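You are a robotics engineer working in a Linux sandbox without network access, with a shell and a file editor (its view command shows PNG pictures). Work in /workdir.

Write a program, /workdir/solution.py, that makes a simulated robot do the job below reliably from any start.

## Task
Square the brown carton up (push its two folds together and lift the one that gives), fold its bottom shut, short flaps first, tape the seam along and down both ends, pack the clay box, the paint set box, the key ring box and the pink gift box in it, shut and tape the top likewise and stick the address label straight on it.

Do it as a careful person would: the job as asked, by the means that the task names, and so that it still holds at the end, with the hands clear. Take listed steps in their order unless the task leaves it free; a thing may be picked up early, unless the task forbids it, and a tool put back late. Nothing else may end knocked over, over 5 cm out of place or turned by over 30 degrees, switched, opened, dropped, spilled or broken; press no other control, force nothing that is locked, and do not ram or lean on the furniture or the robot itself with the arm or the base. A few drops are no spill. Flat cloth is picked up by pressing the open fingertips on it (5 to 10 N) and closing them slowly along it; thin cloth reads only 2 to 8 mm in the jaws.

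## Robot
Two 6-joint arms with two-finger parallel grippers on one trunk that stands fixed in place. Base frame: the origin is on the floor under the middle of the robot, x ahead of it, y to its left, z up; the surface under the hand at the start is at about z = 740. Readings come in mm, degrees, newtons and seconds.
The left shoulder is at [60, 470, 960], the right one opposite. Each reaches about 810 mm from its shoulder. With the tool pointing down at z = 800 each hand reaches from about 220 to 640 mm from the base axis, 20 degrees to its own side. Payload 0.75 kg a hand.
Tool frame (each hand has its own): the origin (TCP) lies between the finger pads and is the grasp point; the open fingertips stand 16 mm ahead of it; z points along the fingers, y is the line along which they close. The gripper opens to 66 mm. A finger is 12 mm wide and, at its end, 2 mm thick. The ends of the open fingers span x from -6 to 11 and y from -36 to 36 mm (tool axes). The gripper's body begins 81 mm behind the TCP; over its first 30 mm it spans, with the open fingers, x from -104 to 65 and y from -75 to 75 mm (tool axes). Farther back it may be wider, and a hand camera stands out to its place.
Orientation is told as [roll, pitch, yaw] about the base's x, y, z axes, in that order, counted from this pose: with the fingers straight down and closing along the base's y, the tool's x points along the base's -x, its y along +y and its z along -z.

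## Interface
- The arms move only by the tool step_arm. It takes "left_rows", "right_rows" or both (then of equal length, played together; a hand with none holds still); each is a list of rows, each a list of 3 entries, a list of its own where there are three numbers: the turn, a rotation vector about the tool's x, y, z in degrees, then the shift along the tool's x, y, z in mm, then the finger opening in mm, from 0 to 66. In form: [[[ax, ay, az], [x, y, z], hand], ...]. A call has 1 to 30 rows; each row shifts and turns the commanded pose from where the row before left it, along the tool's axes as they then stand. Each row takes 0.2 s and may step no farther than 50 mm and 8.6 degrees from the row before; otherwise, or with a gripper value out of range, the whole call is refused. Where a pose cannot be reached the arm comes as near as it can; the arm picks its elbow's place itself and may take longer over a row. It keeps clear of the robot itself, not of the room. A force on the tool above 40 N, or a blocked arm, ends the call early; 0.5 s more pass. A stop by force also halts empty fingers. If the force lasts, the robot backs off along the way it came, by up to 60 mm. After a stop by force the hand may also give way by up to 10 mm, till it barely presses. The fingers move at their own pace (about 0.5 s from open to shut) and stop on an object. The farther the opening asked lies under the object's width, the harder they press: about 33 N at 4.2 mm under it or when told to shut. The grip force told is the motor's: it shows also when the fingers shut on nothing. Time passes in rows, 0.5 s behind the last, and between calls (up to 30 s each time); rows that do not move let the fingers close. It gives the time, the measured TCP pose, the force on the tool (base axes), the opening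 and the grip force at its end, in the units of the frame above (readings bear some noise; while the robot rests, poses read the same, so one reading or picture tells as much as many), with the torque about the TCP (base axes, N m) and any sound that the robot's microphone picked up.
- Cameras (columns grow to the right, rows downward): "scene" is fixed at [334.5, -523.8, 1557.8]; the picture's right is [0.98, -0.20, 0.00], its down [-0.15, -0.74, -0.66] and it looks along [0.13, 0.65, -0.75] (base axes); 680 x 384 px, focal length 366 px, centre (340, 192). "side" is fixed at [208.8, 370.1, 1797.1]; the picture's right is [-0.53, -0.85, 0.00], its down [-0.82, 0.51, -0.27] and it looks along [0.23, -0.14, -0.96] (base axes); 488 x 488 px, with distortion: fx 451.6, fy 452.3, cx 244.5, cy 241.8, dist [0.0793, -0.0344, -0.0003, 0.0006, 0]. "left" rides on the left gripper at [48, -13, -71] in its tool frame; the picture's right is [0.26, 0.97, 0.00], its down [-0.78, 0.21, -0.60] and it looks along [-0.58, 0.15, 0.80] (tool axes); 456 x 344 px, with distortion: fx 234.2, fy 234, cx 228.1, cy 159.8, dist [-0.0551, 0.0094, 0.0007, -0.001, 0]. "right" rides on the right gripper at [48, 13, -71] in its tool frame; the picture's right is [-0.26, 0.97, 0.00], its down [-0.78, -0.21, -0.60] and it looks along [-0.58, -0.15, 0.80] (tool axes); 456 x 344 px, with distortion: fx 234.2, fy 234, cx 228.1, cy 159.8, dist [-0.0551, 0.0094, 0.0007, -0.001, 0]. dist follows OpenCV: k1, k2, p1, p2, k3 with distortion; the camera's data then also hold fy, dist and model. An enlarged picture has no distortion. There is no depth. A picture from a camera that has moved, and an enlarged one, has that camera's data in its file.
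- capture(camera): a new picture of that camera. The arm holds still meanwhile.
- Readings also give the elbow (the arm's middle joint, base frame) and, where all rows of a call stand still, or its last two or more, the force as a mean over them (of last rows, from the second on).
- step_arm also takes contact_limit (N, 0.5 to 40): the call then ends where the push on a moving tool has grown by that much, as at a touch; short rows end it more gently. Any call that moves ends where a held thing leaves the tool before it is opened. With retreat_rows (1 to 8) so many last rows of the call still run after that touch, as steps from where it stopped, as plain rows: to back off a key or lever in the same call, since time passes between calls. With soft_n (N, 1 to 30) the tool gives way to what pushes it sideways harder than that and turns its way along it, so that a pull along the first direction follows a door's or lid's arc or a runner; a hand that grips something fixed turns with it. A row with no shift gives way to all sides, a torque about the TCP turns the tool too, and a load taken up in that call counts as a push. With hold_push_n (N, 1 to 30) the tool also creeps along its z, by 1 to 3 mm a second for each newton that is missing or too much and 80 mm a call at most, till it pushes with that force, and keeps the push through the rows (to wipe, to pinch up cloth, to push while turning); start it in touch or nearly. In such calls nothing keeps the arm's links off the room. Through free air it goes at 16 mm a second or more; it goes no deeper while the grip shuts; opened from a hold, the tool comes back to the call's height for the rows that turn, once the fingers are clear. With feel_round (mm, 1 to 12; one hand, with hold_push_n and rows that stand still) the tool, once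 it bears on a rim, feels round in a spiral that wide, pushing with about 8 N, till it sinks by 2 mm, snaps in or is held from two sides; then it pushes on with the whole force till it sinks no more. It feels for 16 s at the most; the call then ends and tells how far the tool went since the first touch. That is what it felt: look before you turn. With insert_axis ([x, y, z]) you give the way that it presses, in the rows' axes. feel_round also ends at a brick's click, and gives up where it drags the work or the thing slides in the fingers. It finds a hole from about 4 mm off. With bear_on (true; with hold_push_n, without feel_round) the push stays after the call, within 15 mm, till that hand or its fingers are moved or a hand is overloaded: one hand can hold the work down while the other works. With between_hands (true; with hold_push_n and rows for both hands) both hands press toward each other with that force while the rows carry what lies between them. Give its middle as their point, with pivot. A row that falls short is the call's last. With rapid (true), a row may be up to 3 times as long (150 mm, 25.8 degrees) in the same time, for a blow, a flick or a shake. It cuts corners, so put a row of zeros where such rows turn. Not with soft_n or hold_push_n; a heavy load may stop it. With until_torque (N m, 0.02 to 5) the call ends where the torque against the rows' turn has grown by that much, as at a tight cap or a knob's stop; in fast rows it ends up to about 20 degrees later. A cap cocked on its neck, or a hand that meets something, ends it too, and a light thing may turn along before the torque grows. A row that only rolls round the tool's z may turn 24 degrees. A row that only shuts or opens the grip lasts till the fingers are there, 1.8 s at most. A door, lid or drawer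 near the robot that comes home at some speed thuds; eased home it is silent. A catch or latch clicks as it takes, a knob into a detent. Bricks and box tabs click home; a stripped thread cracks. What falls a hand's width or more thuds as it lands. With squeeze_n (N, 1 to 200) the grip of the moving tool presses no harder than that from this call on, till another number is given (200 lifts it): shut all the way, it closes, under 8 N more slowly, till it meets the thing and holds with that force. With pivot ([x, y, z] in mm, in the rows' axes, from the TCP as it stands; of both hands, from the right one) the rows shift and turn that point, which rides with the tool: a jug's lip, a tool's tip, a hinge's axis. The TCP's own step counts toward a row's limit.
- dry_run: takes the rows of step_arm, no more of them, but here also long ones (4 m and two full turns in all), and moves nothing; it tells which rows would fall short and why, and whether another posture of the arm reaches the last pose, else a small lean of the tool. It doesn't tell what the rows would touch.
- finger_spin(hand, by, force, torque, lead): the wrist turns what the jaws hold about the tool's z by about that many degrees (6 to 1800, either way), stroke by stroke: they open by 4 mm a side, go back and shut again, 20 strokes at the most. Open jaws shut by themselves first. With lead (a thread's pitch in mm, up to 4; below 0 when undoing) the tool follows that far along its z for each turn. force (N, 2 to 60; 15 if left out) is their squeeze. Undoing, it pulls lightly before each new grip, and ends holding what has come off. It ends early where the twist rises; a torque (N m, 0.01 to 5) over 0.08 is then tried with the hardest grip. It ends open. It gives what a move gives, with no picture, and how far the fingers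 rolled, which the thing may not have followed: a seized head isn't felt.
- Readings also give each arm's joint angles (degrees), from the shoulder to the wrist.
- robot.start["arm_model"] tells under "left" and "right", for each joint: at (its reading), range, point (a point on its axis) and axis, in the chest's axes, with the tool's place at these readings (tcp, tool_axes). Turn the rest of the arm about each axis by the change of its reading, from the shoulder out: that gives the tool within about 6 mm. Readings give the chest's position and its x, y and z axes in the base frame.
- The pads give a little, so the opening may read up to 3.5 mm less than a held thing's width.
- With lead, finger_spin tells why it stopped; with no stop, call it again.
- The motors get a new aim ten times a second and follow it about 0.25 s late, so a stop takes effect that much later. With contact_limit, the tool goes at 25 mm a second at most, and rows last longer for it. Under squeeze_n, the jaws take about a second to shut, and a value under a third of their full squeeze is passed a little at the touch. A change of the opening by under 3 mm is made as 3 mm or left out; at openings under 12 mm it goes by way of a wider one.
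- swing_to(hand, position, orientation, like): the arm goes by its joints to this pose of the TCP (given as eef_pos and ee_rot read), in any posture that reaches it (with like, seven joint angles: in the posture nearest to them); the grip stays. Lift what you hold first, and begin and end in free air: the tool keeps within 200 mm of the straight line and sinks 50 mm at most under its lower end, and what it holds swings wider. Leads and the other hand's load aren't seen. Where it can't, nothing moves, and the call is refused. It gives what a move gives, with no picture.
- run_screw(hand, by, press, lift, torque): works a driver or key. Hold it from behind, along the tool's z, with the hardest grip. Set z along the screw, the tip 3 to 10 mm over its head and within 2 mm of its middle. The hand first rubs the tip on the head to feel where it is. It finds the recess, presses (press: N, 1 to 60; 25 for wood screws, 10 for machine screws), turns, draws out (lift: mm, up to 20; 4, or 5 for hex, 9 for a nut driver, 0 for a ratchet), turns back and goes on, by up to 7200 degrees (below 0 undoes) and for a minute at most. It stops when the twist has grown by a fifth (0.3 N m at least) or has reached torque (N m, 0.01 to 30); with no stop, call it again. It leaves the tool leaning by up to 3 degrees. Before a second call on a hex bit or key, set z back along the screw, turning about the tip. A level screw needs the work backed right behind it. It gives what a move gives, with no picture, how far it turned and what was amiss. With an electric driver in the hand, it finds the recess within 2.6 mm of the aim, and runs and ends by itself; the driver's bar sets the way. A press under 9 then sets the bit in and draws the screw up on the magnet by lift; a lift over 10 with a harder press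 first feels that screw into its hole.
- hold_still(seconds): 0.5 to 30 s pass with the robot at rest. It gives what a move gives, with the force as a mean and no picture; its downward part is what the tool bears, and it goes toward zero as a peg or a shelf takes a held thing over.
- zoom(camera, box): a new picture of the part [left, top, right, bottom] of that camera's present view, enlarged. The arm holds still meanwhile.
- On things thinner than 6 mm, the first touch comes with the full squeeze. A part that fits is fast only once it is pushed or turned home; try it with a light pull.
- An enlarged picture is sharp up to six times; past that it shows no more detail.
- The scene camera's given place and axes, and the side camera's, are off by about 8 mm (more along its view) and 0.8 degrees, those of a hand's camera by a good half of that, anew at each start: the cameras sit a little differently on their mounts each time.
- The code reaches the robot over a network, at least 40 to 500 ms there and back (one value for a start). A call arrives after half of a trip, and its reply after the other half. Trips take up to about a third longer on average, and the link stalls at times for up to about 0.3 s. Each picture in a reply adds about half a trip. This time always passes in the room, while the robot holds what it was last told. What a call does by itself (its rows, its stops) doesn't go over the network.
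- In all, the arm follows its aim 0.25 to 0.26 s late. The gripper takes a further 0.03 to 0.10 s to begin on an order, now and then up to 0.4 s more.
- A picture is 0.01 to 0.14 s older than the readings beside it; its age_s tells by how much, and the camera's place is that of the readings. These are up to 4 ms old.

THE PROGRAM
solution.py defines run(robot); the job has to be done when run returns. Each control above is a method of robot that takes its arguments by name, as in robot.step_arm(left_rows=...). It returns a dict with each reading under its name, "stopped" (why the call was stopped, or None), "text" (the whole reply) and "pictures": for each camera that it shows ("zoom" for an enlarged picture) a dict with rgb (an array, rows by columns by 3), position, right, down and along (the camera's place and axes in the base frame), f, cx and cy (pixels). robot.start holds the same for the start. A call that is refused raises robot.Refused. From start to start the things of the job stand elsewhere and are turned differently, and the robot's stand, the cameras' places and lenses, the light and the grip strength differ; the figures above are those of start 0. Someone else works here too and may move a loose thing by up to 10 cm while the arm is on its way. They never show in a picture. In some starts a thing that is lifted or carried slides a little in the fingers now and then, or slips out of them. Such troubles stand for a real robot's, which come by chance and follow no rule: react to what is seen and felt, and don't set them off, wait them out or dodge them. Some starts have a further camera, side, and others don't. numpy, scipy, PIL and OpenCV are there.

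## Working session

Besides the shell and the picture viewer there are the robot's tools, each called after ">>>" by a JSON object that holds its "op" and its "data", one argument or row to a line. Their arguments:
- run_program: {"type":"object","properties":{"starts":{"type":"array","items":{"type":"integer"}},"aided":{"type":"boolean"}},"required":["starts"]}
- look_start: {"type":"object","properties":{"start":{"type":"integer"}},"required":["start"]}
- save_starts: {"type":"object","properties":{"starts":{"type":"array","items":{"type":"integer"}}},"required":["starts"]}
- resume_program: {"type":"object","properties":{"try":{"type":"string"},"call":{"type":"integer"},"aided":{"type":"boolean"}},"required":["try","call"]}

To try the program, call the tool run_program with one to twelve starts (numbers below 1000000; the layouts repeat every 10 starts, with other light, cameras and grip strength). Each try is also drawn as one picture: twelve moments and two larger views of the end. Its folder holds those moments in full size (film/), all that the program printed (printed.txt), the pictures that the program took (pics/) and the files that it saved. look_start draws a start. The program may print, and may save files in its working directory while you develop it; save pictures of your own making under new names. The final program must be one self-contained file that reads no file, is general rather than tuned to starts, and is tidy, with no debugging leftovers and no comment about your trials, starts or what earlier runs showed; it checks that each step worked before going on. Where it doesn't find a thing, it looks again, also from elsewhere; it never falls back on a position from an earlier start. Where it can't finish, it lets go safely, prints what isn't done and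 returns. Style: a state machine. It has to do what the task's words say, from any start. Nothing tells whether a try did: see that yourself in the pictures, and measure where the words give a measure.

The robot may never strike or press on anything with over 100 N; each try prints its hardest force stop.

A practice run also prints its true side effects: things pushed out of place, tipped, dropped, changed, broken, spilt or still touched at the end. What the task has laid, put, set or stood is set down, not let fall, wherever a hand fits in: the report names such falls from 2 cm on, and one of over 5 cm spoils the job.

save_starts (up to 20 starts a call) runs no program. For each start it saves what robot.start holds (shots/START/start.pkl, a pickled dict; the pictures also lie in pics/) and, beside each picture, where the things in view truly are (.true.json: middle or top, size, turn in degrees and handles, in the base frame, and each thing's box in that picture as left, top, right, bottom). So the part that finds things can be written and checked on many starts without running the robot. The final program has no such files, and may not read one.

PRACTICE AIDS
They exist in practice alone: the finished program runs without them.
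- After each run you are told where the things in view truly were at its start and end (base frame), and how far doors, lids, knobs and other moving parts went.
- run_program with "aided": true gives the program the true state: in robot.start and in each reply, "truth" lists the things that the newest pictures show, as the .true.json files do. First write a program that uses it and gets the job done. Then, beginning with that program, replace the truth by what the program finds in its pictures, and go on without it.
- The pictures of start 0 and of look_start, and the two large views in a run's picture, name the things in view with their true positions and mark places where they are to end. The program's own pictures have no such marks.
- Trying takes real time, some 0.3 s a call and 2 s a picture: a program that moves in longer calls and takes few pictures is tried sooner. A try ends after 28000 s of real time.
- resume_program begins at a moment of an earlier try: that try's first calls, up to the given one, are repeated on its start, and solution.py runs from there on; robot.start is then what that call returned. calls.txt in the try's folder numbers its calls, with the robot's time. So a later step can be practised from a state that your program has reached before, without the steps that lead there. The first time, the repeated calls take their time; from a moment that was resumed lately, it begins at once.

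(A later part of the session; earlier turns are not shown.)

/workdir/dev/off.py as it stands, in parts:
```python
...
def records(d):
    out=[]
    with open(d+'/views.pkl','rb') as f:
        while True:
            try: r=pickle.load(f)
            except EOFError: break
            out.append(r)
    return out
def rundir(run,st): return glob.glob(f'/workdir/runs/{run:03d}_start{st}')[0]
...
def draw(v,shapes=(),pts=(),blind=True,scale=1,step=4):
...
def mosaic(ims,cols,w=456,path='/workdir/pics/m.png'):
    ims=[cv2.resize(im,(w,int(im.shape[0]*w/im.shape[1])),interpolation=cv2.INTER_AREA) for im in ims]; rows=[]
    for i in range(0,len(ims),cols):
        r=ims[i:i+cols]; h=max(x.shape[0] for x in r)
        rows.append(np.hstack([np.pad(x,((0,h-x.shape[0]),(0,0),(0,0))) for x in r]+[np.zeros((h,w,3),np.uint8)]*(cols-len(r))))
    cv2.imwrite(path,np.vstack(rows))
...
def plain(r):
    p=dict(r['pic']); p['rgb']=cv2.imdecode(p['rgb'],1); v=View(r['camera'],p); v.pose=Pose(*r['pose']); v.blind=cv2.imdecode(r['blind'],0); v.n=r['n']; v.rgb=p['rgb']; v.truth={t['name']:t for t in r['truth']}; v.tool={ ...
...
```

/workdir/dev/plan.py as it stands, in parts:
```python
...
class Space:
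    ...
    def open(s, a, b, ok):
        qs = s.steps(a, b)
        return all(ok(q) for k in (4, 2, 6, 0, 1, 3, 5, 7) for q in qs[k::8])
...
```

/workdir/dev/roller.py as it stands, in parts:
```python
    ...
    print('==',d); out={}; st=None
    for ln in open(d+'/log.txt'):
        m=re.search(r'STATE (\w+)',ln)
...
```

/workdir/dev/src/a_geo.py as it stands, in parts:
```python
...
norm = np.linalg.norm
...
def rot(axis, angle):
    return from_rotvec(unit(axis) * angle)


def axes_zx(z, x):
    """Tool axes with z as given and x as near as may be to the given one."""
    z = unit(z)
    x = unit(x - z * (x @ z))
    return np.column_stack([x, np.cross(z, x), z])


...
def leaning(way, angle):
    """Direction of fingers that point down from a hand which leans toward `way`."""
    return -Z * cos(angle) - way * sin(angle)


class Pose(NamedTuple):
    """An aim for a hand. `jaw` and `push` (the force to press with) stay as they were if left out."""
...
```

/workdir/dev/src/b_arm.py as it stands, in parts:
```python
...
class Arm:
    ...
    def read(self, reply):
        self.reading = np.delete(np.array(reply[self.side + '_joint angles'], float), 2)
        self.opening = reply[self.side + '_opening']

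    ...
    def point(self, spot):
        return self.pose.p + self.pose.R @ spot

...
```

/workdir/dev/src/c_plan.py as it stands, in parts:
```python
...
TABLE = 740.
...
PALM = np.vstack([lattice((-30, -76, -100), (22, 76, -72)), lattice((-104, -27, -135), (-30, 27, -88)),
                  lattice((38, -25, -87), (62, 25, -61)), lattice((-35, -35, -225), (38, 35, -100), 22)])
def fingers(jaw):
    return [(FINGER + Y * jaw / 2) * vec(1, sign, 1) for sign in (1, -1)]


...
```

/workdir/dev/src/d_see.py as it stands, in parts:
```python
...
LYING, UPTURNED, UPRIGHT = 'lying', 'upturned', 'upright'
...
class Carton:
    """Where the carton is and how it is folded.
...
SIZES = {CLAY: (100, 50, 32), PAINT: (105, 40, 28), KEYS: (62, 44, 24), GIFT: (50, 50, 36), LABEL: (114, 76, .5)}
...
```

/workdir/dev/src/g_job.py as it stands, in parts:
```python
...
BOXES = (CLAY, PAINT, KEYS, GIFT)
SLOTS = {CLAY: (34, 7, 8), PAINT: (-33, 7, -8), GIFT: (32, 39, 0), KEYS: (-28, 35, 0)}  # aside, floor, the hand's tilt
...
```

View /workdir/runs/121_start96/film.png

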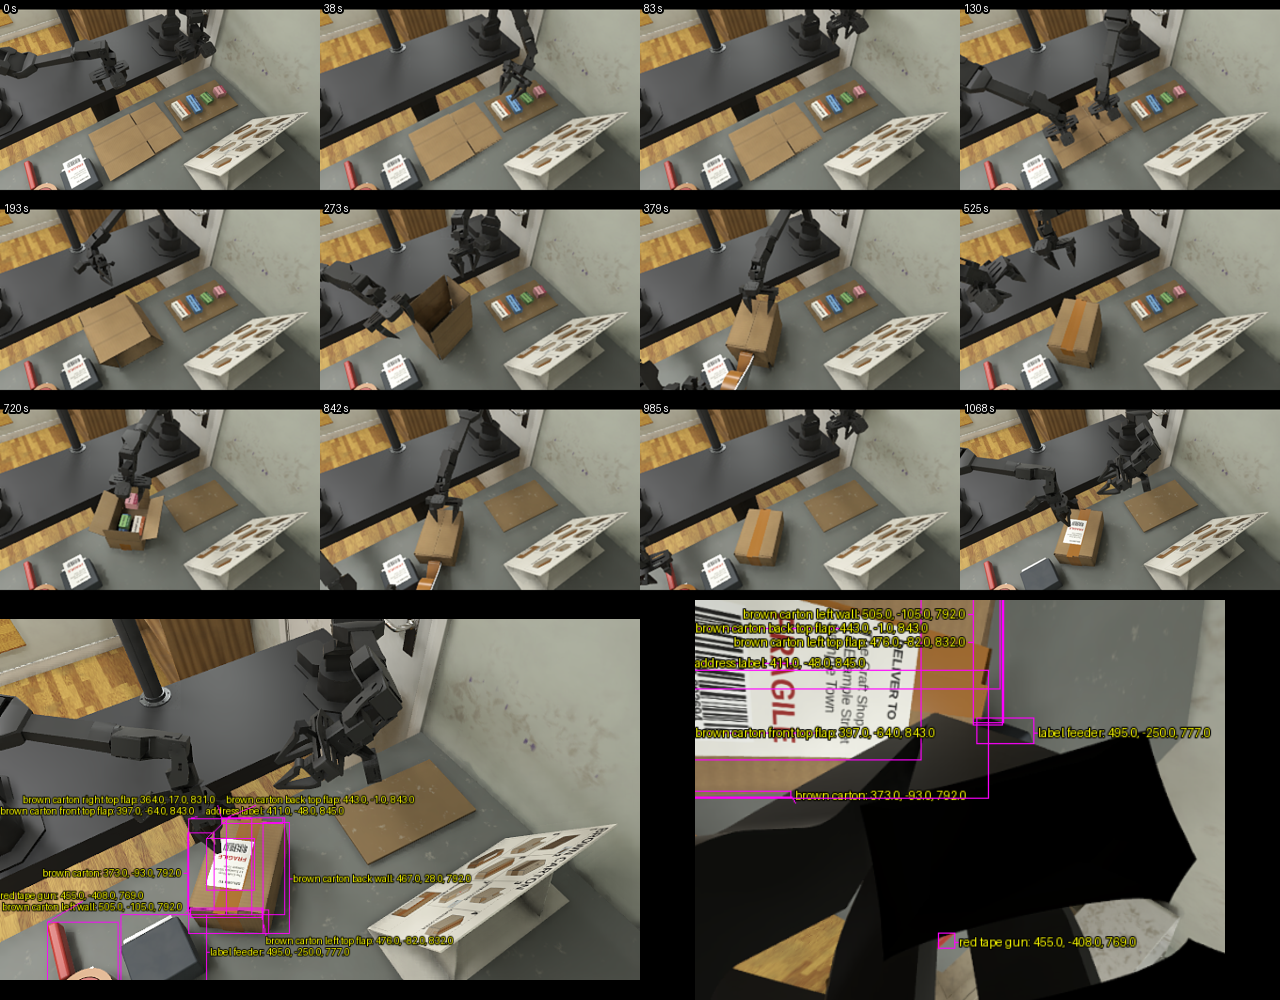

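```bash
cd /workdir; cat dev/src/d_see.py
```

```text
# ------------------------------------------------------------------------------------------------------ vision
# A shape is an array of solids. A solid is a slanted block: a corner and the three edges that leave it.

CORNERS = np.array([[i, j, k] for i in (0, 1) for j in (0, 1) for k in (0, 1)], float)
EDGES = np.array([(a, b) for a in CORNERS for b in CORNERS if (b - a).sum() == 1 and (b >= a).all()])


def solid(low, high):
    return np.vstack([low, np.diag(np.subtract(high, low))]).astype(float)


def posed(shape, origin, R):
    shape = np.asarray(shape) @ R.T
    shape[:, 0] += origin
    return shape


def points_of(shape, which, where):
    return shape[which, 0] + np.einsum('nk,nkd->nd', where, shape[which, 1:])


def struck(shape, eye, points):
    """Whether the ray from the eye through each point meets the shape."""
    inverses = np.linalg.inv(shape[:, 1:])
    start = np.einsum('sd,sdk->sk', eye - shape[:, 0], inverses)[:, None]
    along = (points - eye) @ inverses + 1e-12
    a, b = -start / along, (1 - start) / along
    near, far = np.minimum(a, b).max(2), np.maximum(a, b).min(2)
    return ((near < far) & (far > 0)).any(0)


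def outline(shape, eye, step):
    """Points of the shape's outline as seen from the eye: solid, place in it, outward direction."""
    which, where, along = [], [], []
    for i, block in enumerate(shape):
        for a, b in EDGES:
            edge = (b - a) @ block[1:]
            count = int(norm(edge) / step)
            if count:
                which.append(np.full(count, i))
                where.append(a + np.outer((np.arange(count) + .5) / count, b - a))
                along.append(np.tile(edge, (count, 1)))
    which, where = np.concatenate(which), np.vstack(where)
    points = points_of(shape, which, where)
    out = np.cross(np.vstack(along), points - eye)
    out /= norm(out, axis=1)[:, None] + 1e-9
    ahead, behind = (struck(shape, eye, points + out * .3 * sign) | struck(shape, eye, points + out * 4 * sign)
                     for sign in (1, -1))
    rim = ahead != behind
    return which[rim], where[rim], np.where(ahead[:, None], -out, out)[rim]


def ramp(value, low, high):
    return np.clip((value - low) / (high - low), 0, 1)


class View:
    """A picture with its camera's place, and its colours balanced on what is grey in it."""

    def __init__(self, camera, picture):
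        self.camera = camera
        self.focus = vec(picture['f'], picture.get('fy', picture['f']))
        self.centre = vec(picture['cx'], picture['cy'])
        self.lens = picture.get('dist')
        u, _, v = np.linalg.svd(np.column_stack([picture[k] for k in ('right', 'down', 'along')]))
        self.told = self.pose = Pose(np.array(picture['position'], float), u @ v)
        rgb = cv2.GaussianBlur(picture['rgb'].astype(np.float32), (0, 0), .7) + 1
        sample = rgb[::4, ::4].reshape(-1, 3)
        share = sample / sample.sum(1, keepdims=True)
        grey = (np.ptp(share, axis=1) < .085) & (sample.mean(1) > 60) & (sample.max(1) < 245)
        if grey.mean() > .05:
            rgb /= 3 * np.median(share[grey], 0).astype(np.float32)
        self.light = rgb.mean(2)
        self.red, self.green, self.blue = np.moveaxis(rgb / (3 * self.light[..., None]), 2, 0)
        self.blind = np.zeros(self.light.shape, np.uint8)
        self.ground = np.median(sample.mean(1)[sample.mean(1) > 60])
        self.inks = {}

    def project(self, points, pose=None):
        pose = pose or self.pose
        v = (points - pose.p) @ pose.R
        xy = v[..., :2] / np.maximum(v[..., 2:], 1)
        if self.lens is not None:
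            k1, k2, p1, p2, k3 = self.lens
            r2 = np.minimum((xy ** 2).sum(-1, keepdims=True), 3)
            skew = 2 * (xy[..., :1] * p2 + xy[..., 1:] * p1)
            xy = xy * (1 + r2 * (k1 + r2 * (k2 + r2 * k3)) + skew) + r2 * vec(p2, p1)
        return xy * self.focus + self.centre

    def on_plane(self, pixels, z):
        """Where the rays through these pixels come to the height z."""
        K = np.array([[self.focus[0], 0, self.centre[0]], [0, self.focus[1], self.centre[1]], [0, 0, 1]])
        xy = cv2.undistortPoints(np.asarray(pixels, float).reshape(-1, 1, 2), K, self.lens).reshape(-1, 2)
        rays = np.column_stack([xy, np.ones(len(xy))]) @ self.pose.R.T
        return self.pose.p + rays * ((z - self.pose.p[2]) / np.minimum(rays[:, 2:], -1e-6))

    def cover(self, points):
        """Blind the part of the picture behind the hull of these points."""
        points = points[(points - self.pose.p) @ self.pose.R[:, 2] > 8]
        if len(points) > 2:
            cv2.fillConvexPoly(self.blind, cv2.convexHull(np.clip(self.project(points), -4e3, 4e3).astype(np.int32)), 1)

    def ink(self, colour):
        """How well each pixel has the colour, from 0 to 1; not a number where that cannot be told."""
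        if colour not in self.inks:
            self.inks[colour] = np.where(self.blind, np.nan, colour(self)).astype(np.float32)
        return self.inks[colour]

    def sample(self, colour, pixels):
        flat = (pixels - .5).astype(np.float32).reshape(len(pixels), -1, 2)
        ink = cv2.remap(self.ink(colour), flat[..., 0], flat[..., 1], cv2.INTER_LINEAR, borderValue=np.nan)
        return ink.reshape(pixels.shape[:-1])

    def edges(self, shape, colour, reach, step):
        """For the outline's points: the colour's nearest border within `reach` mm across the outline."""
        which, where, out = outline(shape, self.pose.p, step)
        points = points_of(shape, which, where)
        pixels = self.project(points)
        across = self.project(points + out) - pixels
        scale = norm(across, axis=1) + 1e-9
        across /= scale[:, None]
        pace = max(.5, reach * np.median(scale) / 40) if len(points) else 1
        span = int(max(reach * np.median(scale), 2.5) / pace) if len(points) else 1
        offsets = np.arange(-span - 6, span + 7) * pace
        seen = np.isfinite(self.sample(colour, pixels[:, None] + offsets[[span, span + 12], None] * across[:, None])).all(1)
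        ink = self.sample(colour, pixels[:, None] + offsets[:, None] * across[:, None])
        drop = np.nan_to_num((ink[:, 3:-9] - ink[:, 9:-3]) * (ink[:, 12:] < .45) * (ink[:, :-12] > .4))
        offsets = offsets[6:-6]
        best = (drop * np.exp(-.5 * (offsets / offsets[-1]) ** 2)).argmax(1)
        peak = drop[np.arange(len(drop)), best]
        weights = np.maximum(drop - .5 * peak[:, None], 0) * (np.abs(np.arange(len(offsets)) - best[:, None]) < 6)
        borders = pixels + across * ((weights @ offsets) / (weights.sum(1) + 1e-9))[:, None]
        found = peak > .3
        return Edges(which[found], where[found], borders[found], (across / scale[:, None])[found], (seen | found).sum())


class Edges(NamedTuple):
    which: np.ndarray
    where: np.ndarray
    pixels: np.ndarray
    across: np.ndarray  # mm outward for a pixel to the right and one down
    expected: int


class Fit(NamedTuple):
    x: np.ndarray
    doubt: np.ndarray  # how far off each number may be
    share: float  # of the outline in view, the part that lies on a border of the colour
    count: int  # the number of outline points in that part


def kraft(view):
    warm = view.red - view.blue
    return np.where((view.light < 52) & (warm < .1), np.nan, ramp(warm, .02, .14))


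def search(views, model, starts, colour, reach, pace):
    """The best of the starts, each shifted in its first two numbers (x, y) over a grid."""
    ticks = np.arange(-int(reach / pace), int(reach / pace) + 1) * pace
    shifts = np.stack(np.meshgrid(ticks, ticks, [0.]), -1).reshape(-1, 1, 3)
    best = (-np.inf, None)
    for x in starts:
        shape, score = model(x), 0
        for view in views:
            which, where, out = outline(shape, view.pose.p, 2 * pace)
            points = points_of(shape, which, where) + shifts
            inside, outside = (view.sample(colour, view.project(points + out * sign * pace)) for sign in (-1, 1))
            score = score + np.nansum(inside - .5, 1) + np.nansum(.5 - outside, 1) + np.nansum(inside * (1 - outside), 1)
        i = int(np.argmax(score))
        if score[i] > best[0]:
            best = (score[i], x + np.append(shifts[i, 0, :2], np.zeros(len(x) - 2)))
    return best[1]


def fit(views, model, x, spread, colour, reaches=(16, 9, 5, 3, 3), step=7, cameras=None, marks=None):
    """Lay the outline of model(x) on the colour's borders in all views, starting from x, which may be off by spread.

    With cameras(x), x moves the cameras too; marks() then gives further misses to make small."""
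    x, spread = np.array(x, float), np.array(spread, float)
    likely = x.copy()
    cameras = cameras or (lambda _: [view.pose for view in views])

    def misses(x):
        shape = model(x)
        return np.concatenate([((view.project(points_of(shape, e.which, e.where), pose) - e.pixels) * e.across).sum(1)
                               for view, pose, e in zip(views, cameras(x), edges)] + ([marks()] if marks else []))

    for reach in reaches:
        for view, pose in zip(views, cameras(x)):
            view.pose = pose
        edges = [view.edges(model(x), colour, reach, step) for view in views]
        miss, noise = misses(x), max(.6, reach / 5)
        slopes = np.column_stack([(misses(x + h) - miss) / 1e-3 for h in np.diag(spread * 1e-3)])
        change, pull = np.zeros(len(x)), (likely - x) / spread
        for loose in (4, 2, 1, 1, 1):
            weights = 1 / (1 + ((miss + slopes @ change) / (noise * loose)) ** 2) ** 1.5 / (3 * noise) ** 2
            normal = slopes.T @ (slopes * weights[:, None]) + np.eye(len(x))
            change = np.linalg.solve(normal, pull - slopes.T @ (weights * miss))
        x += change * spread
    for view, pose in zip(views, cameras(x)):
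        view.pose = pose
    count = int((np.abs(misses(x)[:sum(len(e.which) for e in edges)]) < 2).sum())
    doubt = np.sqrt(np.diag(np.linalg.inv(normal))) * spread
    return Fit(x, doubt, count / max(1, sum(e.expected for e in edges)), count)


# ------------------------------------------------------------------------------------------ the things' shapes

LENGTH, WIDTH, CARD, FLAP = 220., 150., 3.5, 75.  # the carton inside, its card, its flaps
HINGES = (47., 50.5)  # of the short and the long flaps, from the middle of the walls


def tube(skew, upper=(0, 0, 0, 0), lower=(0, 0, 0, 0)):
    """The carton round the middle of its front wall, with x toward its left end, y out of that wall, z along the tube.

    `skew` is 90 when it is square; the flaps (left, back, right, front) are folded inward by the angles given."""
    side = WIDTH * vec(-cos(skew), -sin(skew), 0)
    corners = [X * LENGTH / 2, X * LENGTH / 2 + side, side - X * LENGTH / 2, -X * LENGTH / 2]
    shape = []
    for i, corner in enumerate(corners):
        run, hinge = corners[(i + 1) % 4] - corner, HINGES[i % 2]
        along = unit(run)
        out = vec(-along[1], along[0], 0)
        shape.append((corner - Z * hinge, run, Z * 2 * hinge, out * CARD))
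        for up, fold in ((Z, upper[i]), (-Z, lower[i])):
            face = (out * cos(fold) + up * sin(fold)) * CARD
            shape.append((corner + along * 3 + up * hinge + (out * CARD - face) / 2, run - along * 6,
                          (up * cos(fold) - out * sin(fold)) * FLAP, face))
    return np.array(shape)


LYING, UPTURNED, UPRIGHT = 'lying', 'upturned', 'upright'
WAIST = {UPTURNED: TABLE + 126, UPRIGHT: TABLE + 52.5}


class Carton:
    """Where the carton is and how it is folded.

    x, y: the middle of its plan or, while it lies, of the wall that it lies on. t points along its length to the left
    end, w across it to the back. The flaps are the upper ones (left, back, right, front), folded inward."""

    def __init__(self, stance, x, y, heading, skew=90., *flaps):
        self.stance, self.heading, self.skew, self.flaps = stance, heading, skew, flaps or (0, 0, 0, 0)
        self.numbers = vec(x, y, heading, skew, *self.flaps)
        self.centre, self.t, self.w = vec(x, y, 0), rot(Z, heading) @ X, rot(Z, heading) @ -Y
        if stance != LYING:
            self.short_hinge, self.long_hinge = (WAIST[stance] + hinge for hinge in HINGES)
            self.top = self.long_hinge + 2

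    def point(self, s, w, z):
        return self.centre + self.t * s + self.w * w + Z * z

    def folded(self, *flaps, skew=None):
        return Carton(self.stance, *self.numbers[:3], skew or self.skew, *flaps)

    def toward(self, other, share):
        return Carton(self.stance, *(self.numbers + (other.numbers - self.numbers) * share))

    @property
    def shape(self):
        if self.stance == LYING:
            return posed(tube(self.skew), self.point(0, 0, TABLE + CARD), np.column_stack([self.t, -Z, -self.w]))
        origin = self.point(WIDTH / 2 * cos(self.skew), -WIDTH / 2 * sin(self.skew), WAIST[self.stance])
        return posed(tube(self.skew, self.flaps, [90 * (self.stance == UPRIGHT)] * 4), origin, rot(Z, self.heading))

    @property
    def block(self):
        return bounds(self.shape, self.heading)


def bounds(shape, yaw):
    """The upright block round a shape, down to the table."""
    corners = (shape[:, :1] + CORNERS @ shape[:, 1:]).reshape(-1, 3) @ rot(Z, yaw)
    low, high = np.append(corners[:, :2].min(0), TABLE), corners.max(0)
    return Block(rot(Z, yaw) @ (low + high) / 2, high - low, yaw)


def lying_carton(x):
    return Carton(LYING, *x).shape


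def green_over(view):
    return view.green - (view.red + view.blue) / 2


def blue(view):
    return ramp(view.blue - view.red, .03, .11)


def green(view):
    return ramp(green_over(view), .025, .07)


def pink(view):
    """Pale pink burns out in bright light, so there a trace of it is enough."""
    tint = -green_over(view) - .2 * np.abs(view.red - view.blue)
    return np.maximum(ramp(tint, .012, .032), ramp(tint, -.002, .006) * ramp(view.light, 225, 245))


def red(view):
    return ramp(view.red - view.green - .6 * (view.green - view.blue), .12, .26)


def white(view):
    return ramp(view.light / view.ground, 1.2, 1.6) * ramp(-np.abs(green_over(view)), -.05, -.03) * (1 - blue(view))


def white_and_orange(view):
    warm = view.red - view.blue
    return np.maximum(white(view), ramp(-green_over(view), .01, .035) * ramp(warm, .17, .22) * (1 - pink(view)))


def brightness(view):
    return view.light


def warmth(view):
    return np.where(view.light < 22, np.nan, view.red - view.blue)


def amber(view):
    return ramp(warmth(view), .23, .31)


def disc(centre, radius, thickness=1):
    bar = [solid((-radius, -.2 * radius, -thickness), (radius, .2 * radius, 0))]
    return np.vstack([posed(bar, centre, rot(Z, angle)) for angle in np.arange(0, 180, 22.5)])


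def box(size):
    return np.array([solid(vec(*size) * vec(-.5, -.5, 0), vec(*size) * vec(.5, .5, 1))])


class Kind(NamedTuple):
    """A thing that lies flat: its shape in its colour, the height of its origin, and the headings it may have."""
    shape: np.ndarray
    colour: object
    height: float
    headings: range

    def at(self, x):
        """x: the origin's x and y, the heading, the origin's height."""
        return posed(self.shape, vec(x[0], x[1], x[3]), rot(Z, x[2]))


CLAY, PAINT, KEYS, GIFT = 'clay box', 'paint set box', 'key ring box', 'pink gift box'
LABEL, GUN, BOARD = 'address label', 'tape gun', 'board'
SIZES = {CLAY: (100, 50, 32), PAINT: (105, 40, 28), KEYS: (62, 44, 24), GIFT: (50, 50, 36), LABEL: (114, 76, .5)}
KINDS = {name: Kind(box(SIZES[name]), colour, TABLE + 9, range(0, 180, 12))
         for name, colour in ((PAINT, blue), (KEYS, green), (GIFT, pink))}
KINDS[CLAY] = Kind(np.array([solid((-50, -25, 31), (50, 25, 32))]), white_and_orange, TABLE + 9, range(0, 180, 12))
KINDS[BOARD] = Kind(box((330, 200, 9)), kraft, TABLE, range(0, 180, 6))
KINDS[LABEL] = Kind(box(SIZES[LABEL]), white, TABLE + 75, range(-60, 61, 10))
# The gun's frame: the origin in the handle where it is gripped, x toward the roller, y toward the roll.
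HANDLE, ROLLER = solid((-100, -11, -13.5), (25, 10, 13.5)), vec(190, -33.5, 0)
KINDS[GUN] = Kind(np.vstack([[HANDLE], disc(vec(85.5, 26, 25), 37)]), red, TABLE + 29, range(-60, 61, 6))
HANDLE_AND_TAPE = np.vstack([[HANDLE, [(133, 51, -24), (46, -90, 0), (0, 0, 48), (1, .5, 0)]],
                             disc(vec(85.5, 26, 24), 53.5, 48), disc(ROLLER + Z * 24, 12, 48)])


def hanging_label(x):
    """x: the held edge's x and y, the heading, the held edge's height, and by how much the free end droops."""
    edge, shape = vec(x[0], x[1], x[3]), []
    for share in (.2, .65, .95, 1.05):
        R = rot(Z, x[2]) @ rot(Y, 24 + x[4] * share)
        shape.append(posed([solid((0, -38, -.5), (28.5, 38, 0))], edge, R)[0])
        edge = edge + R[:, 0] * 28.5
    return np.array(shape)


def locate(views, name, near, reach):
    """Find a thing within reach of a point."""
    kind = KINDS[name]
    x = search(views, kind.at, [vec(*near[:2], a, kind.height) for a in kind.headings], kind.colour, reach, 7)
    return fit(views, kind.at, x, (15, 15, 12, 3), kind.colour, (12, 8, 5, 3, 3), step=5)


def locate_carton(views, guesses):
    """Find the carton near one of several guesses, which all have the same stance."""
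    stance = guesses[0].stance

    def model(x):
        return Carton(stance, *x).shape

    starts = [guess.numbers + np.eye(8)[2] * turn for guess in guesses for turn in (0, -8, 8, -18, 18)]
    spread = (15, 15, 8, 10, .1, .1, .1, .1) if stance == LYING else (15, 15, 8, 8, 20, 20, 20, 20)
    return fit(views, model, search(views, model, starts, kraft, 130, 9), spread, kraft, (16, 12, 8, 5, 3, 3))


def room_taken(name, x):
    """The block that a thing takes up; the label's includes its feeder."""
    whole = {LABEL: [solid((-57, -60, 0), (86, 60, 1))], GUN: [solid((-101, -46, 0), (206, 80, 29))]}
    return bounds(posed(whole.get(name, KINDS[name].shape), vec(x[0], x[1], x[3]), rot(Z, x[2])), x[2])
```

```bash
cd /workdir; cat dev/src/a_geo.py dev/src/f_hands.py dev/src/z_run.py; cat dev/mk.sh
```

```text
"""Square, shut, tape, pack and label a carton with two arms.

The job is a state machine (class Job). It stands on four layers: geometry, a controller for the soft arms,
a planner for moves through free air, and vision that fits the outlines of known shapes to the pictures.
Lengths are in mm, angles in degrees, forces in newtons; vectors are in the base frame unless said otherwise.
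"""
import math
from collections import Counter
from contextlib import suppress
from typing import NamedTuple

import cv2
import numpy as np
from scipy.spatial.transform import Rotation

# ---------------------------------------------------------------------------------------------------- geometry

X, Y, Z = np.eye(3)
ZERO = np.zeros(3)
DOWN = np.diag([-1., 1., -1.])
TIP = np.array([0., 0., 16.])
norm = np.linalg.norm


def vec(*values):
    return np.array(values, float)


def sin(angle):
    return math.sin(math.radians(angle))


def cos(angle):
    return math.cos(math.radians(angle))


def unit(v):
    return v / norm(v)


def heading(v):
    return math.degrees(math.atan2(v[1], v[0]))


def wrapped(angle, period=360):
    return (angle + period / 2) % period - period / 2


def from_rotvec(v):
    return cv2.Rodrigues(np.radians(np.asarray(v, float)))[0]


def rotvec(R):
    return np.degrees(Rotation.from_matrix(R).as_rotvec())


def rot(axis, angle):
    return from_rotvec(unit(axis) * angle)


def axes_zx(z, x):
    """Tool axes with z as given and x as near as may be to the given one."""
    z = unit(z)
    x = unit(x - z * (x @ z))
    return np.column_stack([x, np.cross(z, x), z])


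def axes_zy(z, y):
    return axes_zx(z, np.cross(y, z))


def leaning(way, angle):
    """Direction of fingers that point down from a hand which leans toward `way`."""
    return -Z * cos(angle) - way * sin(angle)


class Pose(NamedTuple):
    """An aim for a hand. `jaw` and `push` (the force to press with) stay as they were if left out."""
    p: np.ndarray
    R: np.ndarray
    jaw: float = None
    push: np.ndarray = None

    def shifted(self, by):
        return self._replace(p=self.p + by)

    def having(self, **changes):
        return self._replace(**changes)


def placed(point, R, jaw=None, push=None, spot=TIP):
    """The pose that brings `spot` (tool frame) to `point`."""
    return Pose(point - R @ spot, R, jaw, push)


class Block:
    def __init__(self, centre, size, yaw=0.):
        self.centre, self.half, self.R = np.asarray(centre, float), np.asarray(size, float) / 2, rot(Z, yaw)

    def distance(self, points):
        d = np.abs((points - self.centre) @ self.R) - self.half
        return norm(np.maximum(d, 0), axis=-1) + np.minimum(d.max(-1), 0)


class Trouble(Exception):
    """A step did not go as planned; the job looks again and may repeat it."""


class Stopped(Trouble):
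    """The robot ended a move early or refused it."""


class Unreachable(Trouble):
    """No posture or no free way leads to a pose."""


# -------------------------------------------------------------------------------------------------- kinematics

SIDES = LEFT, RIGHT = 'left', 'right'
OTHER = {LEFT: RIGHT, RIGHT: LEFT}
MIRROR = {LEFT: -1., RIGHT: 1.}
SHOULDER = {LEFT: vec(60, 470, 960), RIGHT: vec(60, -470, 960)}
UPPER_ARM, FOREARM, HAND, BEND = 305.9, 300., 199.8, 11.31
LIMITS = np.array([[-175, 175], [-104, 70], [2, 178], [-175, 175], [-105, 126], [-175, 175]], float)
FLANGE = np.array([[0, 0, 1], [0, 1, 0], [-1, 0, 0]], float)


def chain(side, q):
    """The six joint axes, the elbow, the wrist and the tool's axes."""
    m = MIRROR[side]
    base = from_rotvec((0, 0, m * q[0]))
    elbow = SHOULDER[side] + base @ vec(sin(q[1] + BEND), 0, cos(q[1] + BEND)) * UPPER_ARM
    fore = base @ from_rotvec((0, q[1] + q[2] - 90, 0))
    rolled = fore @ from_rotvec((m * q[3], 0, 0))
    R = rolled @ from_rotvec((0, q[4], 0)) @ from_rotvec((m * q[5], 0, 0)) @ FLANGE
    axes = np.array([m * Z, base[:, 1], base[:, 1], m * fore[:, 0], rolled[:, 1], m * R[:, 2]])
    return axes, elbow, elbow + fore[:, 0] * FOREARM, R


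def forward(side, q):
    _, _, wrist, R = chain(side, q)
    return Pose(wrist + R[:, 2] * HAND, R)


def seated(side, pose, seat, back=False):
    """The pose as it comes out with the arm's base turned and shifted by six numbers, or the way back from that."""
    R, shoulder = from_rotvec(seat[:3]), SHOULDER[side]
    if back:
        return pose.having(p=shoulder + R.T @ (pose.p - shoulder - seat[3:]), R=R.T @ pose.R)
    return pose.having(p=shoulder + seat[3:] + R @ (pose.p - shoulder), R=R @ pose.R)


def inverse(side, pose):
    """The two elbow-up postures of a pose, the wrist bent either way; none if it is out of reach."""
    m = MIRROR[side]
    w = pose.p - pose.R[:, 2] * HAND - SHOULDER[side]
    d = norm(w)
    if not 60 < d < UPPER_ARM + FOREARM - .5:
        return []
    lift = math.degrees(math.acos((UPPER_ARM ** 2 + d ** 2 - FOREARM ** 2) / (2 * UPPER_ARM * d)))
    knee = math.degrees(math.acos((UPPER_ARM ** 2 + FOREARM ** 2 - d ** 2) / (2 * UPPER_ARM * FOREARM)))
    q2, q3 = heading((w[2], norm(w[:2]))) - lift - BEND, 180 - knee + BEND
    M = (from_rotvec((0, 0, heading(w))) @ from_rotvec((0, q2 + q3 - 90, 0))).T @ pose.R @ FLANGE.T
    q5 = math.degrees(math.acos(min(1, max(-1, M[0, 0]))))
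    return [vec(m * heading(w), q2, q3, m * heading((-g * M[2, 0], g * M[1, 0])), g * q5,
                m * heading((g * M[0, 2], g * M[0, 1]))) for g in (1, -1)]


def joint_margin(q):
    return np.minimum(q - LIMITS[:, 0], LIMITS[:, 1] - q).min()


def nearest(postures, q):
    return min(postures, key=lambda other: np.abs(other - q).sum())


# ------------------------------------------------------------------------------ where the hands go on the carton

CHISEL_EDGES = vec(0, -2, 16), vec(0, -33, 16)


def raised(side, pose, height, lean=15):
    """The pose with its fingertips higher, leaning toward the shoulder to stay in reach."""
    tip = pose.p + pose.R @ TIP
    return placed(tip + Z * height, rot(np.cross(Z, SHOULDER[side] - tip), lean) @ pose.R, pose.jaw, ZERO)


def pressers(carton, push, lift=0, came_from=None):
    """Both hands' open fingertips on the flat carton; they lean into the way that they have come."""
    R, poses = rot(Z, carton.heading - 90) @ DOWN, []
    for s in (30, -180):
        way = carton.point(s, 0, 0) - (came_from or carton).point(s, 0, 0)
        poses.append(placed(carton.point(s, 0, TABLE + 9 + lift), R, 66, way * 3 / max(norm(way), 8) - Z * push))
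    return poses


def chisels(carton, angle, aside, off=0., lifts=(0., 0.), effort=1.):
    """The left fingers, shut, at the fold on the table; one right finger in the notch of the fold that rises."""
    def by_angle(angles, values):
        return np.interp(angle, angles, values)

    square = rot(Z, carton.heading - 90)
    along = carton.t * by_angle((20, 35, 60, 90, 104, 115), (17, 9, 6, 2.5, 2, 0)) * effort
    down = Z * by_angle((15, 35, 60, 90, 130), (0, 3, 9, 14, 12)) * effort
    notch = carton.point(-LENGTH / 2 - WIDTH * cos(angle) - 1.5 * sin(angle) - off, aside,
                         TABLE + CARD + WIDTH * sin(angle) + lifts[1])
    return (placed(carton.point(LENGTH / 2 + off, aside, TABLE + by_angle((20, 30, 60), (2.5, 5.5, 9.5)) + lifts[0]),
                   square @ rot(X, -by_angle((65, 100), (28, 41))) @ DOWN, 0, -along, spot=CHISEL_EDGES[0]),
            placed(notch, square @ rot(X, by_angle((8, 45, 90), (15, 40, 45))) @ DOWN, 66, along - down,
                   spot=CHISEL_EDGES[1]))


def opening_path(flat, goal, aside, angles, lifts=(0., 0.)):
    """The chisels at each angle, while the carton is taken from where it lay to the goal."""
    start = max(34, flat.skew)
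    return [chisels(flat.toward(goal, ramp(angle, start, start + 38)), angle, aside, 0, lifts) for angle in angles]


def on_flap(hinge, out, angle, radius, off):
    """A point `off` outside a flap that is folded inward by the angle; `out` is its wall's outward direction."""
    return hinge + out * (off * cos(angle) - radius * sin(angle)) + Z * (radius * cos(angle) + off * sin(angle))


def end_holders(carton, skew, jaw):
    """Both hands round the short flaps, their tips on the end walls, which they turn to the skew."""
    R = rot(Z, skew - 90) @ axes_zx(leaning(-carton.w, 13), -carton.w)
    return [placed(carton.point(end * (LENGTH + CARD) / 2, 0, carton.short_hinge - 6), R, jaw) for end in (1, -1)]


def straddlers(carton, inside, depth, jaw=66):
    """Both hands astride the end walls, their middles `inside` them and their tips `depth` under the hinges."""
    R = axes_zx(leaning(-carton.w, 13 if carton.flaps[3] > -30 else 20), -carton.w)
    return [placed(carton.point(end * (LENGTH / 2 - inside), 18, carton.short_hinge - depth), R, jaw) for end in (1, -1)]


def folder(carton, side, angle, radius=50, off=0, push=0):
    """A hand's shut fingertips on a long flap: the left ones on the back flap, the right ones on the front flap."""
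    out, lean = carton.w * -MIRROR[side], np.interp(angle, (0, 90), (29, 42))
    R = axes_zy(leaning(carton.t * -MIRROR[side], 25) * cos(lean) - out * sin(lean), carton.w)
    point = on_flap(carton.point(-15, 0, carton.long_hinge) + out * 76.75, out, angle, radius, off + 5.5)
    return placed(point, R, 0, -push * (out * cos(angle) + Z * sin(angle)))


def seam_holder(carton, aside, height, push=0):
    """The open left hand with a fingertip on each long flap."""
    return placed(carton.point(42, aside, carton.top + height), axes_zx(leaning(carton.t, 35), carton.t), 66, -Z * push)


def top_holder(carton, height, push=0):
    """The shut left fingers on the middle of the taped carton, from behind, clear of the gun."""
    way = rot(Z, -66) @ carton.t
    return placed(carton.point(-5, 15, carton.top + height), axes_zx(leaning(way, 42), way), 0, -Z * push)


def flippers(carton, z, turn, pitch, off=0, push=8):
    """The shut left fingers as a pivot on the back wall; the open right ones on the front wall turn the carton."""
    w = carton.w
    R = rot(w, turn - 160) @ axes_zx(w, -Z)
    return (placed(carton.point(0, 82.5 + off, z), axes_zx(-w - .75 * carton.t - .6 * Z, -Z), 0, -w * push),
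            placed(carton.point(0, -78.5 - off - 6 * sin(pitch), z), R @ rot(Y, -pitch * np.sign(R[2, 0])), 66, w * push))


def spreaders(carton, angle, radius=52, push=0):
    """Both hands' open fingertips on the inside of the long flaps."""
    return [placed(on_flap(carton.point(0, 75 * side, carton.long_hinge), out, angle, radius, -7),
                   axes_zx(leaning(out, np.interp(angle, (-60, 0), (30, 22))), -carton.w), 66,
                   push * (out * cos(angle) + Z * sin(angle)))
            for side in (1, -1) for out in [carton.w * side]]


# ------------------------------------------------------------------------------------- the tape gun and the label

NIP = vec(0, 0, 8)  # where the gun's handle lies between the pads
GUN_BALLS = np.array([(190, -28, 0, 36), (157, -18, 0, 38), (84, 25, 0, 66), (14, 0, 0, 30), (-86, 0, 0, 24)], float)
GUN_MASS, GUN_CENTRE = .66, vec(70, 16.5, -3)
GUN_UP = vec(5, 10, 80, 84, 60, -95)  # a posture on the way to the gates in which the gun keeps hanging


class Grasp(NamedTuple):
    """How the gun sits in the hand: turned about the pads' axis, slid along and into the jaws, and prising them open."""
    slant: float = 83.
    slid: float = -2.
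    deep: float = -11.
    give: float = 0.

    @property
    def gun(self):
        R = rot(Y, self.slant) @ np.column_stack([Z, -Y, X]) @ rot(Z, self.give)
        return Pose(NIP - R @ vec(self.slid, 0, self.deep), R)

    def point(self, in_gun):
        return self.gun.p + in_gun @ self.gun.R.T

    def hand(self, roller, R, push=ZERO):
        """The hand's pose for the gun's roller at a point, with the gun's axes R."""
        return placed(roller, R @ self.gun.R.T, 0, push, spot=self.point(ROLLER))


PICK = Grasp(86, 0, -15)


def propping(place, home, grasp, lift):
    """The gun is too long to be lifted level, so it is reared up with its roller on the table until it hangs."""
    here, start = (vec(x, y, TABLE) + rot(Z, yaw) @ ROLLER for x, y, yaw in (place[:3], home[:3]))
    stages = np.array([(0, 0, place[2], *(here - start)[:2]), (16, -3, -21, -21, -42), (37, 16, -24, -37, -58),
                       (53, 41, -32, -51, -63), (73, 62, -33, -65, -66)])
    path = []
    for stage in np.linspace(0, 4, 21):
        pitch, roll, turn, dx, dy = (np.interp(stage, range(5), column) for column in stages.T)
        R = rot(Z, turn) @ rot(Y, pitch) @ rot(X, roll)
        lowest = np.append(-12.5 * unit(R[2, :2] - (1e-3, 0)), -29)
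        path.append(grasp.hand(start + vec(dx, dy, lift * min(1, 3 * stage) - R[2] @ lowest), R))
    return path


def taping(carton, grasp, s, height, lean, push=ZERO, roll=0, aside=0):
    """The roller over the seam; the gun leans toward the left end, and when it leans far it is square to the end walls."""
    yaw = (carton.skew - 90) * ramp(abs(lean), 30, 50)
    R = rot(carton.t, roll) @ rot(Z, yaw) @ axes_zx(-carton.w, leaning(carton.t, lean))
    return grasp.hand(carton.point(s, aside, carton.top + height), R, push)


def label_holder(edge, heading, slope, jaw):
    """The right fingers round the end of a label that leaves its edge with this heading and slopes down."""
    R = rot(Z, heading) @ rot(Y, slope)
    return placed(edge + R @ vec(11, -8, 0), axes_zy(R @ rot(Z, 30) @ X, R @ Z), jaw)



def run(robot):
    Job(robot).run()
#!/bin/bash
cd /workdir/dev; cat src/*.py "$@" > ../solution.py
```

```bash
cd /workdir; cat > /tmp/putclear.py <<'EOF'
exec(open('/workdir/dev/off.py').read())
c=Carton(UPRIGHT,385,30,141,90,1,-58,1,-60)
sh=c.shape
def dist(points):
    out=[]
    for s in sh:
        L=norm(s[1:],axis=1); U=s[1:]/L[:,None]
        q=(points-s[0])@np.linalg.inv(U); d=np.abs(q-L/2)-L/2
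        out.append((norm(np.maximum(d,0),axis=1)+np.minimum(d.max(1),0)).min())
    return np.round(out,1)
for name in BOXES:
    (_,width,height),(aside,floor,tilt)=SIZES[name],SLOTS[name]
    for deeper in (0,5):
        put=Pose(c.point(0,aside-.3*tilt,TABLE+floor+height+5+.4*abs(tilt)-deeper),rot(c.t,-tilt)@axes_zx(leaning(c.t,12),c.t),width+8)
        pts=np.vstack(fingers(put.jaw))@put.R.T+put.p; palm=PALM@put.R.T+put.p
        print(name,deeper,'fingers',dist(pts).reshape(4,3)[:,:2].ravel(),'palm',dist(palm).reshape(4,3)[:,:2].ravel())
EOF
python3 /tmp/putclear.py
```

```text
clay box 0 fingers [61.8 61.5 -0.7 -0.1 94.2 94.2 39.8 40.5] palm [34.1 30.9 16.8  4.1 57.1 25.6 21.8 22.5]
clay box 5 fingers [61.8 61.6 -0.7 -1.6 94.2 94.3 39.1 39.8] palm [33.1 31.  12.1 -0.1 52.8 25.6 21.1 21.8]
paint set box 0 fingers [61.8 61.6 43.3 43.9 94.2 94.3 -1.6  1.5] palm [33.4 30.9 20.2 20.9 53.6 25.6 13.4  2.1]
paint set box 5 fingers [61.8 61.7 42.7 43.4 94.2 94.5 -1.6  2.3] palm [32.  31.  19.7 20.5 49.4 25.7  9.1 -1.3]
key ring box 0 fingers [66.2 61.3 48.4 49.3 95.3 94.  -1.6 -1. ] palm [38.4 30.6 38.1 37.7 76.9 25.3 23.3  7.9]
key ring box 5 fingers [65.3 61.4 48.3 49.  94.7 94.1 -1.6 -0. ] palm [37.2 30.7 34.7 34.5 72.3 25.4 21.9  3.5]
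pink gift box 0 fingers [70.1 61.   0.2 -0.9 97.  93.7 51.4 51.8] palm [45.7 30.3 29.8 18.  92.1 28.5 52.9 52.2]
pink gift box 5 fingers [69.  61.1  0.2 -0.9 96.3 93.8 50.3 50.9] palm [42.9 30.4 26.  13.8 87.3 26.6 48.9 48.3]
```

```bash
cd /workdir; grep -H "FAILED" runs/11[16]_*/log.txt runs/121_*/log.txt | sed 's/runs\///; s/\/log.txt//' | cut -c1-150; echo; for d in runs/121_*; do echo -n "${d:5} "; grep STATE $d/log.txt | awk '{printf "%s ", substr($3,1,4) substr($3,length($3),1)}'; echo; done | cut -c1-330
```

```text
111_start61:63 FAILED survey Trouble('the pink gift box is not to be seen') 
111_start61:84 FAILED survey Trouble('the pink gift box is not to be seen') 
111_start61:422 FAILED take_box Trouble('the pink gift box is not to be seen') 
111_start63:359 FAILED take_box Stopped('stopped in row 6 (left hand): the held thing left the tool; the commanded pose is now the measured one') 
111_start63:431 FAILED shut Stopped('stopped in row 9 (left hand): the force on the tool passed its limit at 40 N (the readings are from after the sto
111_start63:470 FAILED fetch_gun Stopped('stopped in row 12 (right hand): the held thing left the tool; the commanded pose is now the measured one') 
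111_start64:259 FAILED inspect_tape Trouble('the tape has gaps') 
111_start64:523 FAILED shut Trouble('the long flaps do not go down') 
111_start64:529 FAILED recover Stopped('out of reach') 
111_start64:544 FAILED realign Unreachable('the left hand cannot reach [591. 134. 854.]') 
111_start64:554 FAILED realign Unreachable('the left hand cannot reach [592. 133. 854.]') 
111_start64:564 FAILED realign Unreachable('the left hand cannot reach [592. 133. 854.]') 
111_start64:574 FAILED realign Unreachable('the left hand cannot reach [592. 133. 854.]') 
111_start64:584 FAILED realign Unreachable('the left hand cannot reach [592. 133. 854.]') 
111_start66:190 FAILED tape_seam Trouble('the tape gun is not to be seen in the hand') 
111_start66:217 FAILED inspect_tape Trouble('the tape has gaps') 
111_start67:412 FAILED shut Trouble('a long flap has not folded') 
111_start68:3 FAILED calibrate Unreachable('no free way for the right arm') 
111_start68:3 FAILED recover Unreachable('the right hand cannot reach [353.   7. 977.]') 
111_start68:3 FAILED recover Unreachable('the right hand cannot reach [353.   7. 977.]') 
111_start68:3 FAILED recover Unreachable('the right hand cannot reach [353.   7. 977.]') 
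111_start68:3 FAILED recover Unreachable('the right hand cannot reach [353.   7. 977.]') 
111_start68:3 FAILED recover Unreachable('the right hand cannot reach [353.   7. 977.]') 
111_start69:330 FAILED take_box Stopped('stopped in row 6 (left hand): the held thing left the tool; the commanded pose is now the measured one') 
111_start69:422 FAILED shut Trouble('the long flaps do not go down') 
111_start69:493 FAILED shut Stopped('stopped in row 5 (right hand): the force on the tool passed its limit at 48 N (the readings are from after the st
111_start69:514 FAILED shut Stopped('stopped in row 4 (right hand): the force on the tool passed its limit at 44 N (the readings are from after the st
111_start69:542 FAILED shut Stopped('stopped in row 2 (right hand): the force on the tool passed its limit at 62 N (the readings are from after the st
111_start69:560 FAILED shut Stopped('stopped in row 5 (right hand): the force on the tool passed its limit at 52 N (the readings are from after the st
116_start85:447 FAILED tape_first_end Stopped('stopped in row 7 (right hand): the force on the tool passed its limit at 40 N (the readings are from af
116_start85:448 FAILED recover Stopped('stopped in row 5 (right hand): the force on the tool passed its limit at 40 N (the readings are from after the
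116_start85:449 FAILED recover Stopped('stopped in row 5 (right hand): the force on the tool passed its limit at 40 N (the readings are from after the
116_start85:450 FAILED recover Stopped('stopped in row 6 (right hand): the force on the tool passed its limit at 40 N (the readings are from after the
116_start85:451 FAILED recover Stopped('stopped in row 5 (right hand): the force on the tool passed its limit at 40 N (the readings are from after the
116_start85:452 FAILED recover Stopped('stopped in row 6 (right hand): the force on the tool passed its limit at 40 N (the readings are from after the
116_start86:128 FAILED square Stopped('stopped in row 16 (left hand): the force on the tool passed its limit at 40 N (the readings are from after the 
116_start86:177 FAILED square Stopped('stopped in row 14 (left hand): the force on the tool passed its limit at 49 N (the readings are from after the 
116_start86:225 FAILED square Stopped('stopped in row 1 (left hand): the force on the tool passed its limit at 42 N (the readings are from after the s
116_start86:251 FAILED square Stopped('stopped in row 17 (left hand): the force on the tool passed its limit at 41 N (the readings are from after the 
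116_start86:293 FAILED square Stopped('stopped in row 1 (left hand): the force on the tool passed its limit at 47 N (the readings are from after the s
116_start87:259 FAILED inspect_tape Trouble('the tape has gaps') 
116_start87:695 FAILED press_label Unreachable('step_arm was refused: the controller broke the call off; the robot may have moved') 
116_start87:703 FAILED press_label Unreachable('the right wrist would flip at [362. -26. 895.]') 
116_start87:707 FAILED press_label Unreachable('the right wrist would flip at [362. -26. 895.]') 
116_start87:711 FAILED press_label Unreachable('the right wrist would flip at [362. -26. 895.]') 
116_start87:715 FAILED press_label Unreachable('the right wrist would flip at [362. -26. 895.]') 
116_start88:291 FAILED inspect_tape Trouble('the tape has gaps') 
121_start99:306 FAILED put_box Stopped('stopped in row 18 (left hand): the held thing left the tool; the commanded pose is now the measured one') 
121_start99:320 FAILED take_box Stopped('stopped in row 1 (left hand): the force on the tool passed its limit at 40 N (the readings are from after the
121_start99:339 FAILED take_box Stopped('stopped in row 1 (left hand): the force on the tool passed its limit at 40 N (the readings are from after the
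121_start99:358 FAILED take_box Stopped('stopped in row 1 (left hand): the force on the tool passed its limit at 40 N (the readings are from after the
121_start99:377 FAILED take_box Stopped('stopped in row 1 (left hand): the force on the tool passed its limit at 40 N (the readings are from after the
121_start99:396 FAILED take_box Stopped('stopped in row 1 (left hand): the force on the tool passed its limit at 42 N (the readings are from after the

121_start105 calie survy slide slide squae slide stanp truep truep creae shutt fetcn taped tapem taped retun inspe flipp spred spred takex put_x takex put_x takex put_x takex put_x takex truep creae shutt fetcn taped tapem taped retun inspe fetcl see_l lay_l presl 
121_start108 calie survy slide slide slide slide slide squae slide stanp truep truep creae shutt fetcn taped tapem taped retun inspe flipp spred spred takex put_x takex put_x takex put_x takex put_x takex truep creae shutt fetcn taped tapem taped retun inspe fetcl see_l lay_l presl 
121_start90 calie survy slide slide squae slide stanp truep truep creae shutt fetcn taped tapem taped retun inspe flipp spred spred takex put_x takex put_x takex put_x takex put_x takex truep creae shutt fetcn taped tapem taped retun inspe fetcl see_l lay_l presl 
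121_start91 calie survy slide slide squae slide stanp truep truep creae shutt fetcn taped tapem taped retun inspe flipp spred spred takex put_x takex put_x takex put_x takex put_x takex truep creae shutt fetcn taped tapem taped retun inspe fetcl see_l lay_l presl 
121_start92 calie survy slide slide squae slide stanp truep truep creae shutt fetcn taped tapem taped retun inspe flipp spred spred takex put_x takex put_x takex put_x takex put_x takex truep creae shutt fetcn taped tapem taped retun inspe fetcl see_l lay_l presl 
121_start93 calie survy slide slide squae slide stanp truep truep creae shutt fetcn taped tapem taped retun inspe flipp spred spred takex put_x takex put_x takex put_x takex put_x takex truep creae shutt fetcn taped tapem taped retun inspe fetcl see_l lay_l presl 
121_start94 calie survy slide slide squae slide stanp truep truep creae shutt fetcn taped tapem taped retun inspe flipp spred spred takex put_x takex put_x takex put_x takex put_x takex truep creae shutt fetcn taped tapem taped retun inspe fetcl see_l lay_l presl 
121_start95 calie survy slide slide squae slide stanp truep truep creae shutt fetcn taped tapem taped retun inspe flipp spred spred takex put_x takex put_x takex put_x takex put_x takex truep creae shutt fetcn taped tapem taped retun inspe fetcl see_l lay_l presl 
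121_start96 calie survy slide slide squae slide stanp truep truep truep creae shutt fetcn taped tapem taped retun inspe flipp spred spred takex put_x takex takex put_x takex put_x takex put_x takex truep creae shutt fetcn taped tapem taped retun inspe fetcl see_l lay_l presl 
121_start97 calie survy slide slide squae slide stanp truep truep truep creae shutt fetcn taped tapem taped retun inspe flipp spred spred takex put_x takex takex put_x takex put_x takex put_x takex truep creae shutt fetcn taped tapem taped retun inspe fetcl see_l lay_l presl 
121_start98 calie survy slide slide slide slide slide squae slide stanp truep truep creae shutt fetcn taped tapem taped retun inspe flipp spred spred takex put_x takex put_x takex put_x takex put_x takex truep creae shutt fetcn taped tapem taped retun inspe fetcl see_l lay_l presl 
121_start99 calie survy slide slide squae slide stanp truep truep creae shutt fetcn taped tapem taped retun inspe flipp spred spred takex put_x recor takex recor takex recor takex recor takex recor takex recor 
```

```bash
cd /workdir; cat > /tmp/v1.py <<'EOF'
exec(open('/workdir/dev/off.py').read())
ims=[]
for st in (90,95,108):
    R=[r for r in records(rundir(121,st)) if r['state']=='put_box' and r['camera']=='left']
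    for r in R[:4]:
        v=plain(r); ims.append(draw(v))
mosaic(ims,4,380)
EOF
python3 /tmp/v1.py
```

```text
(no output)
```

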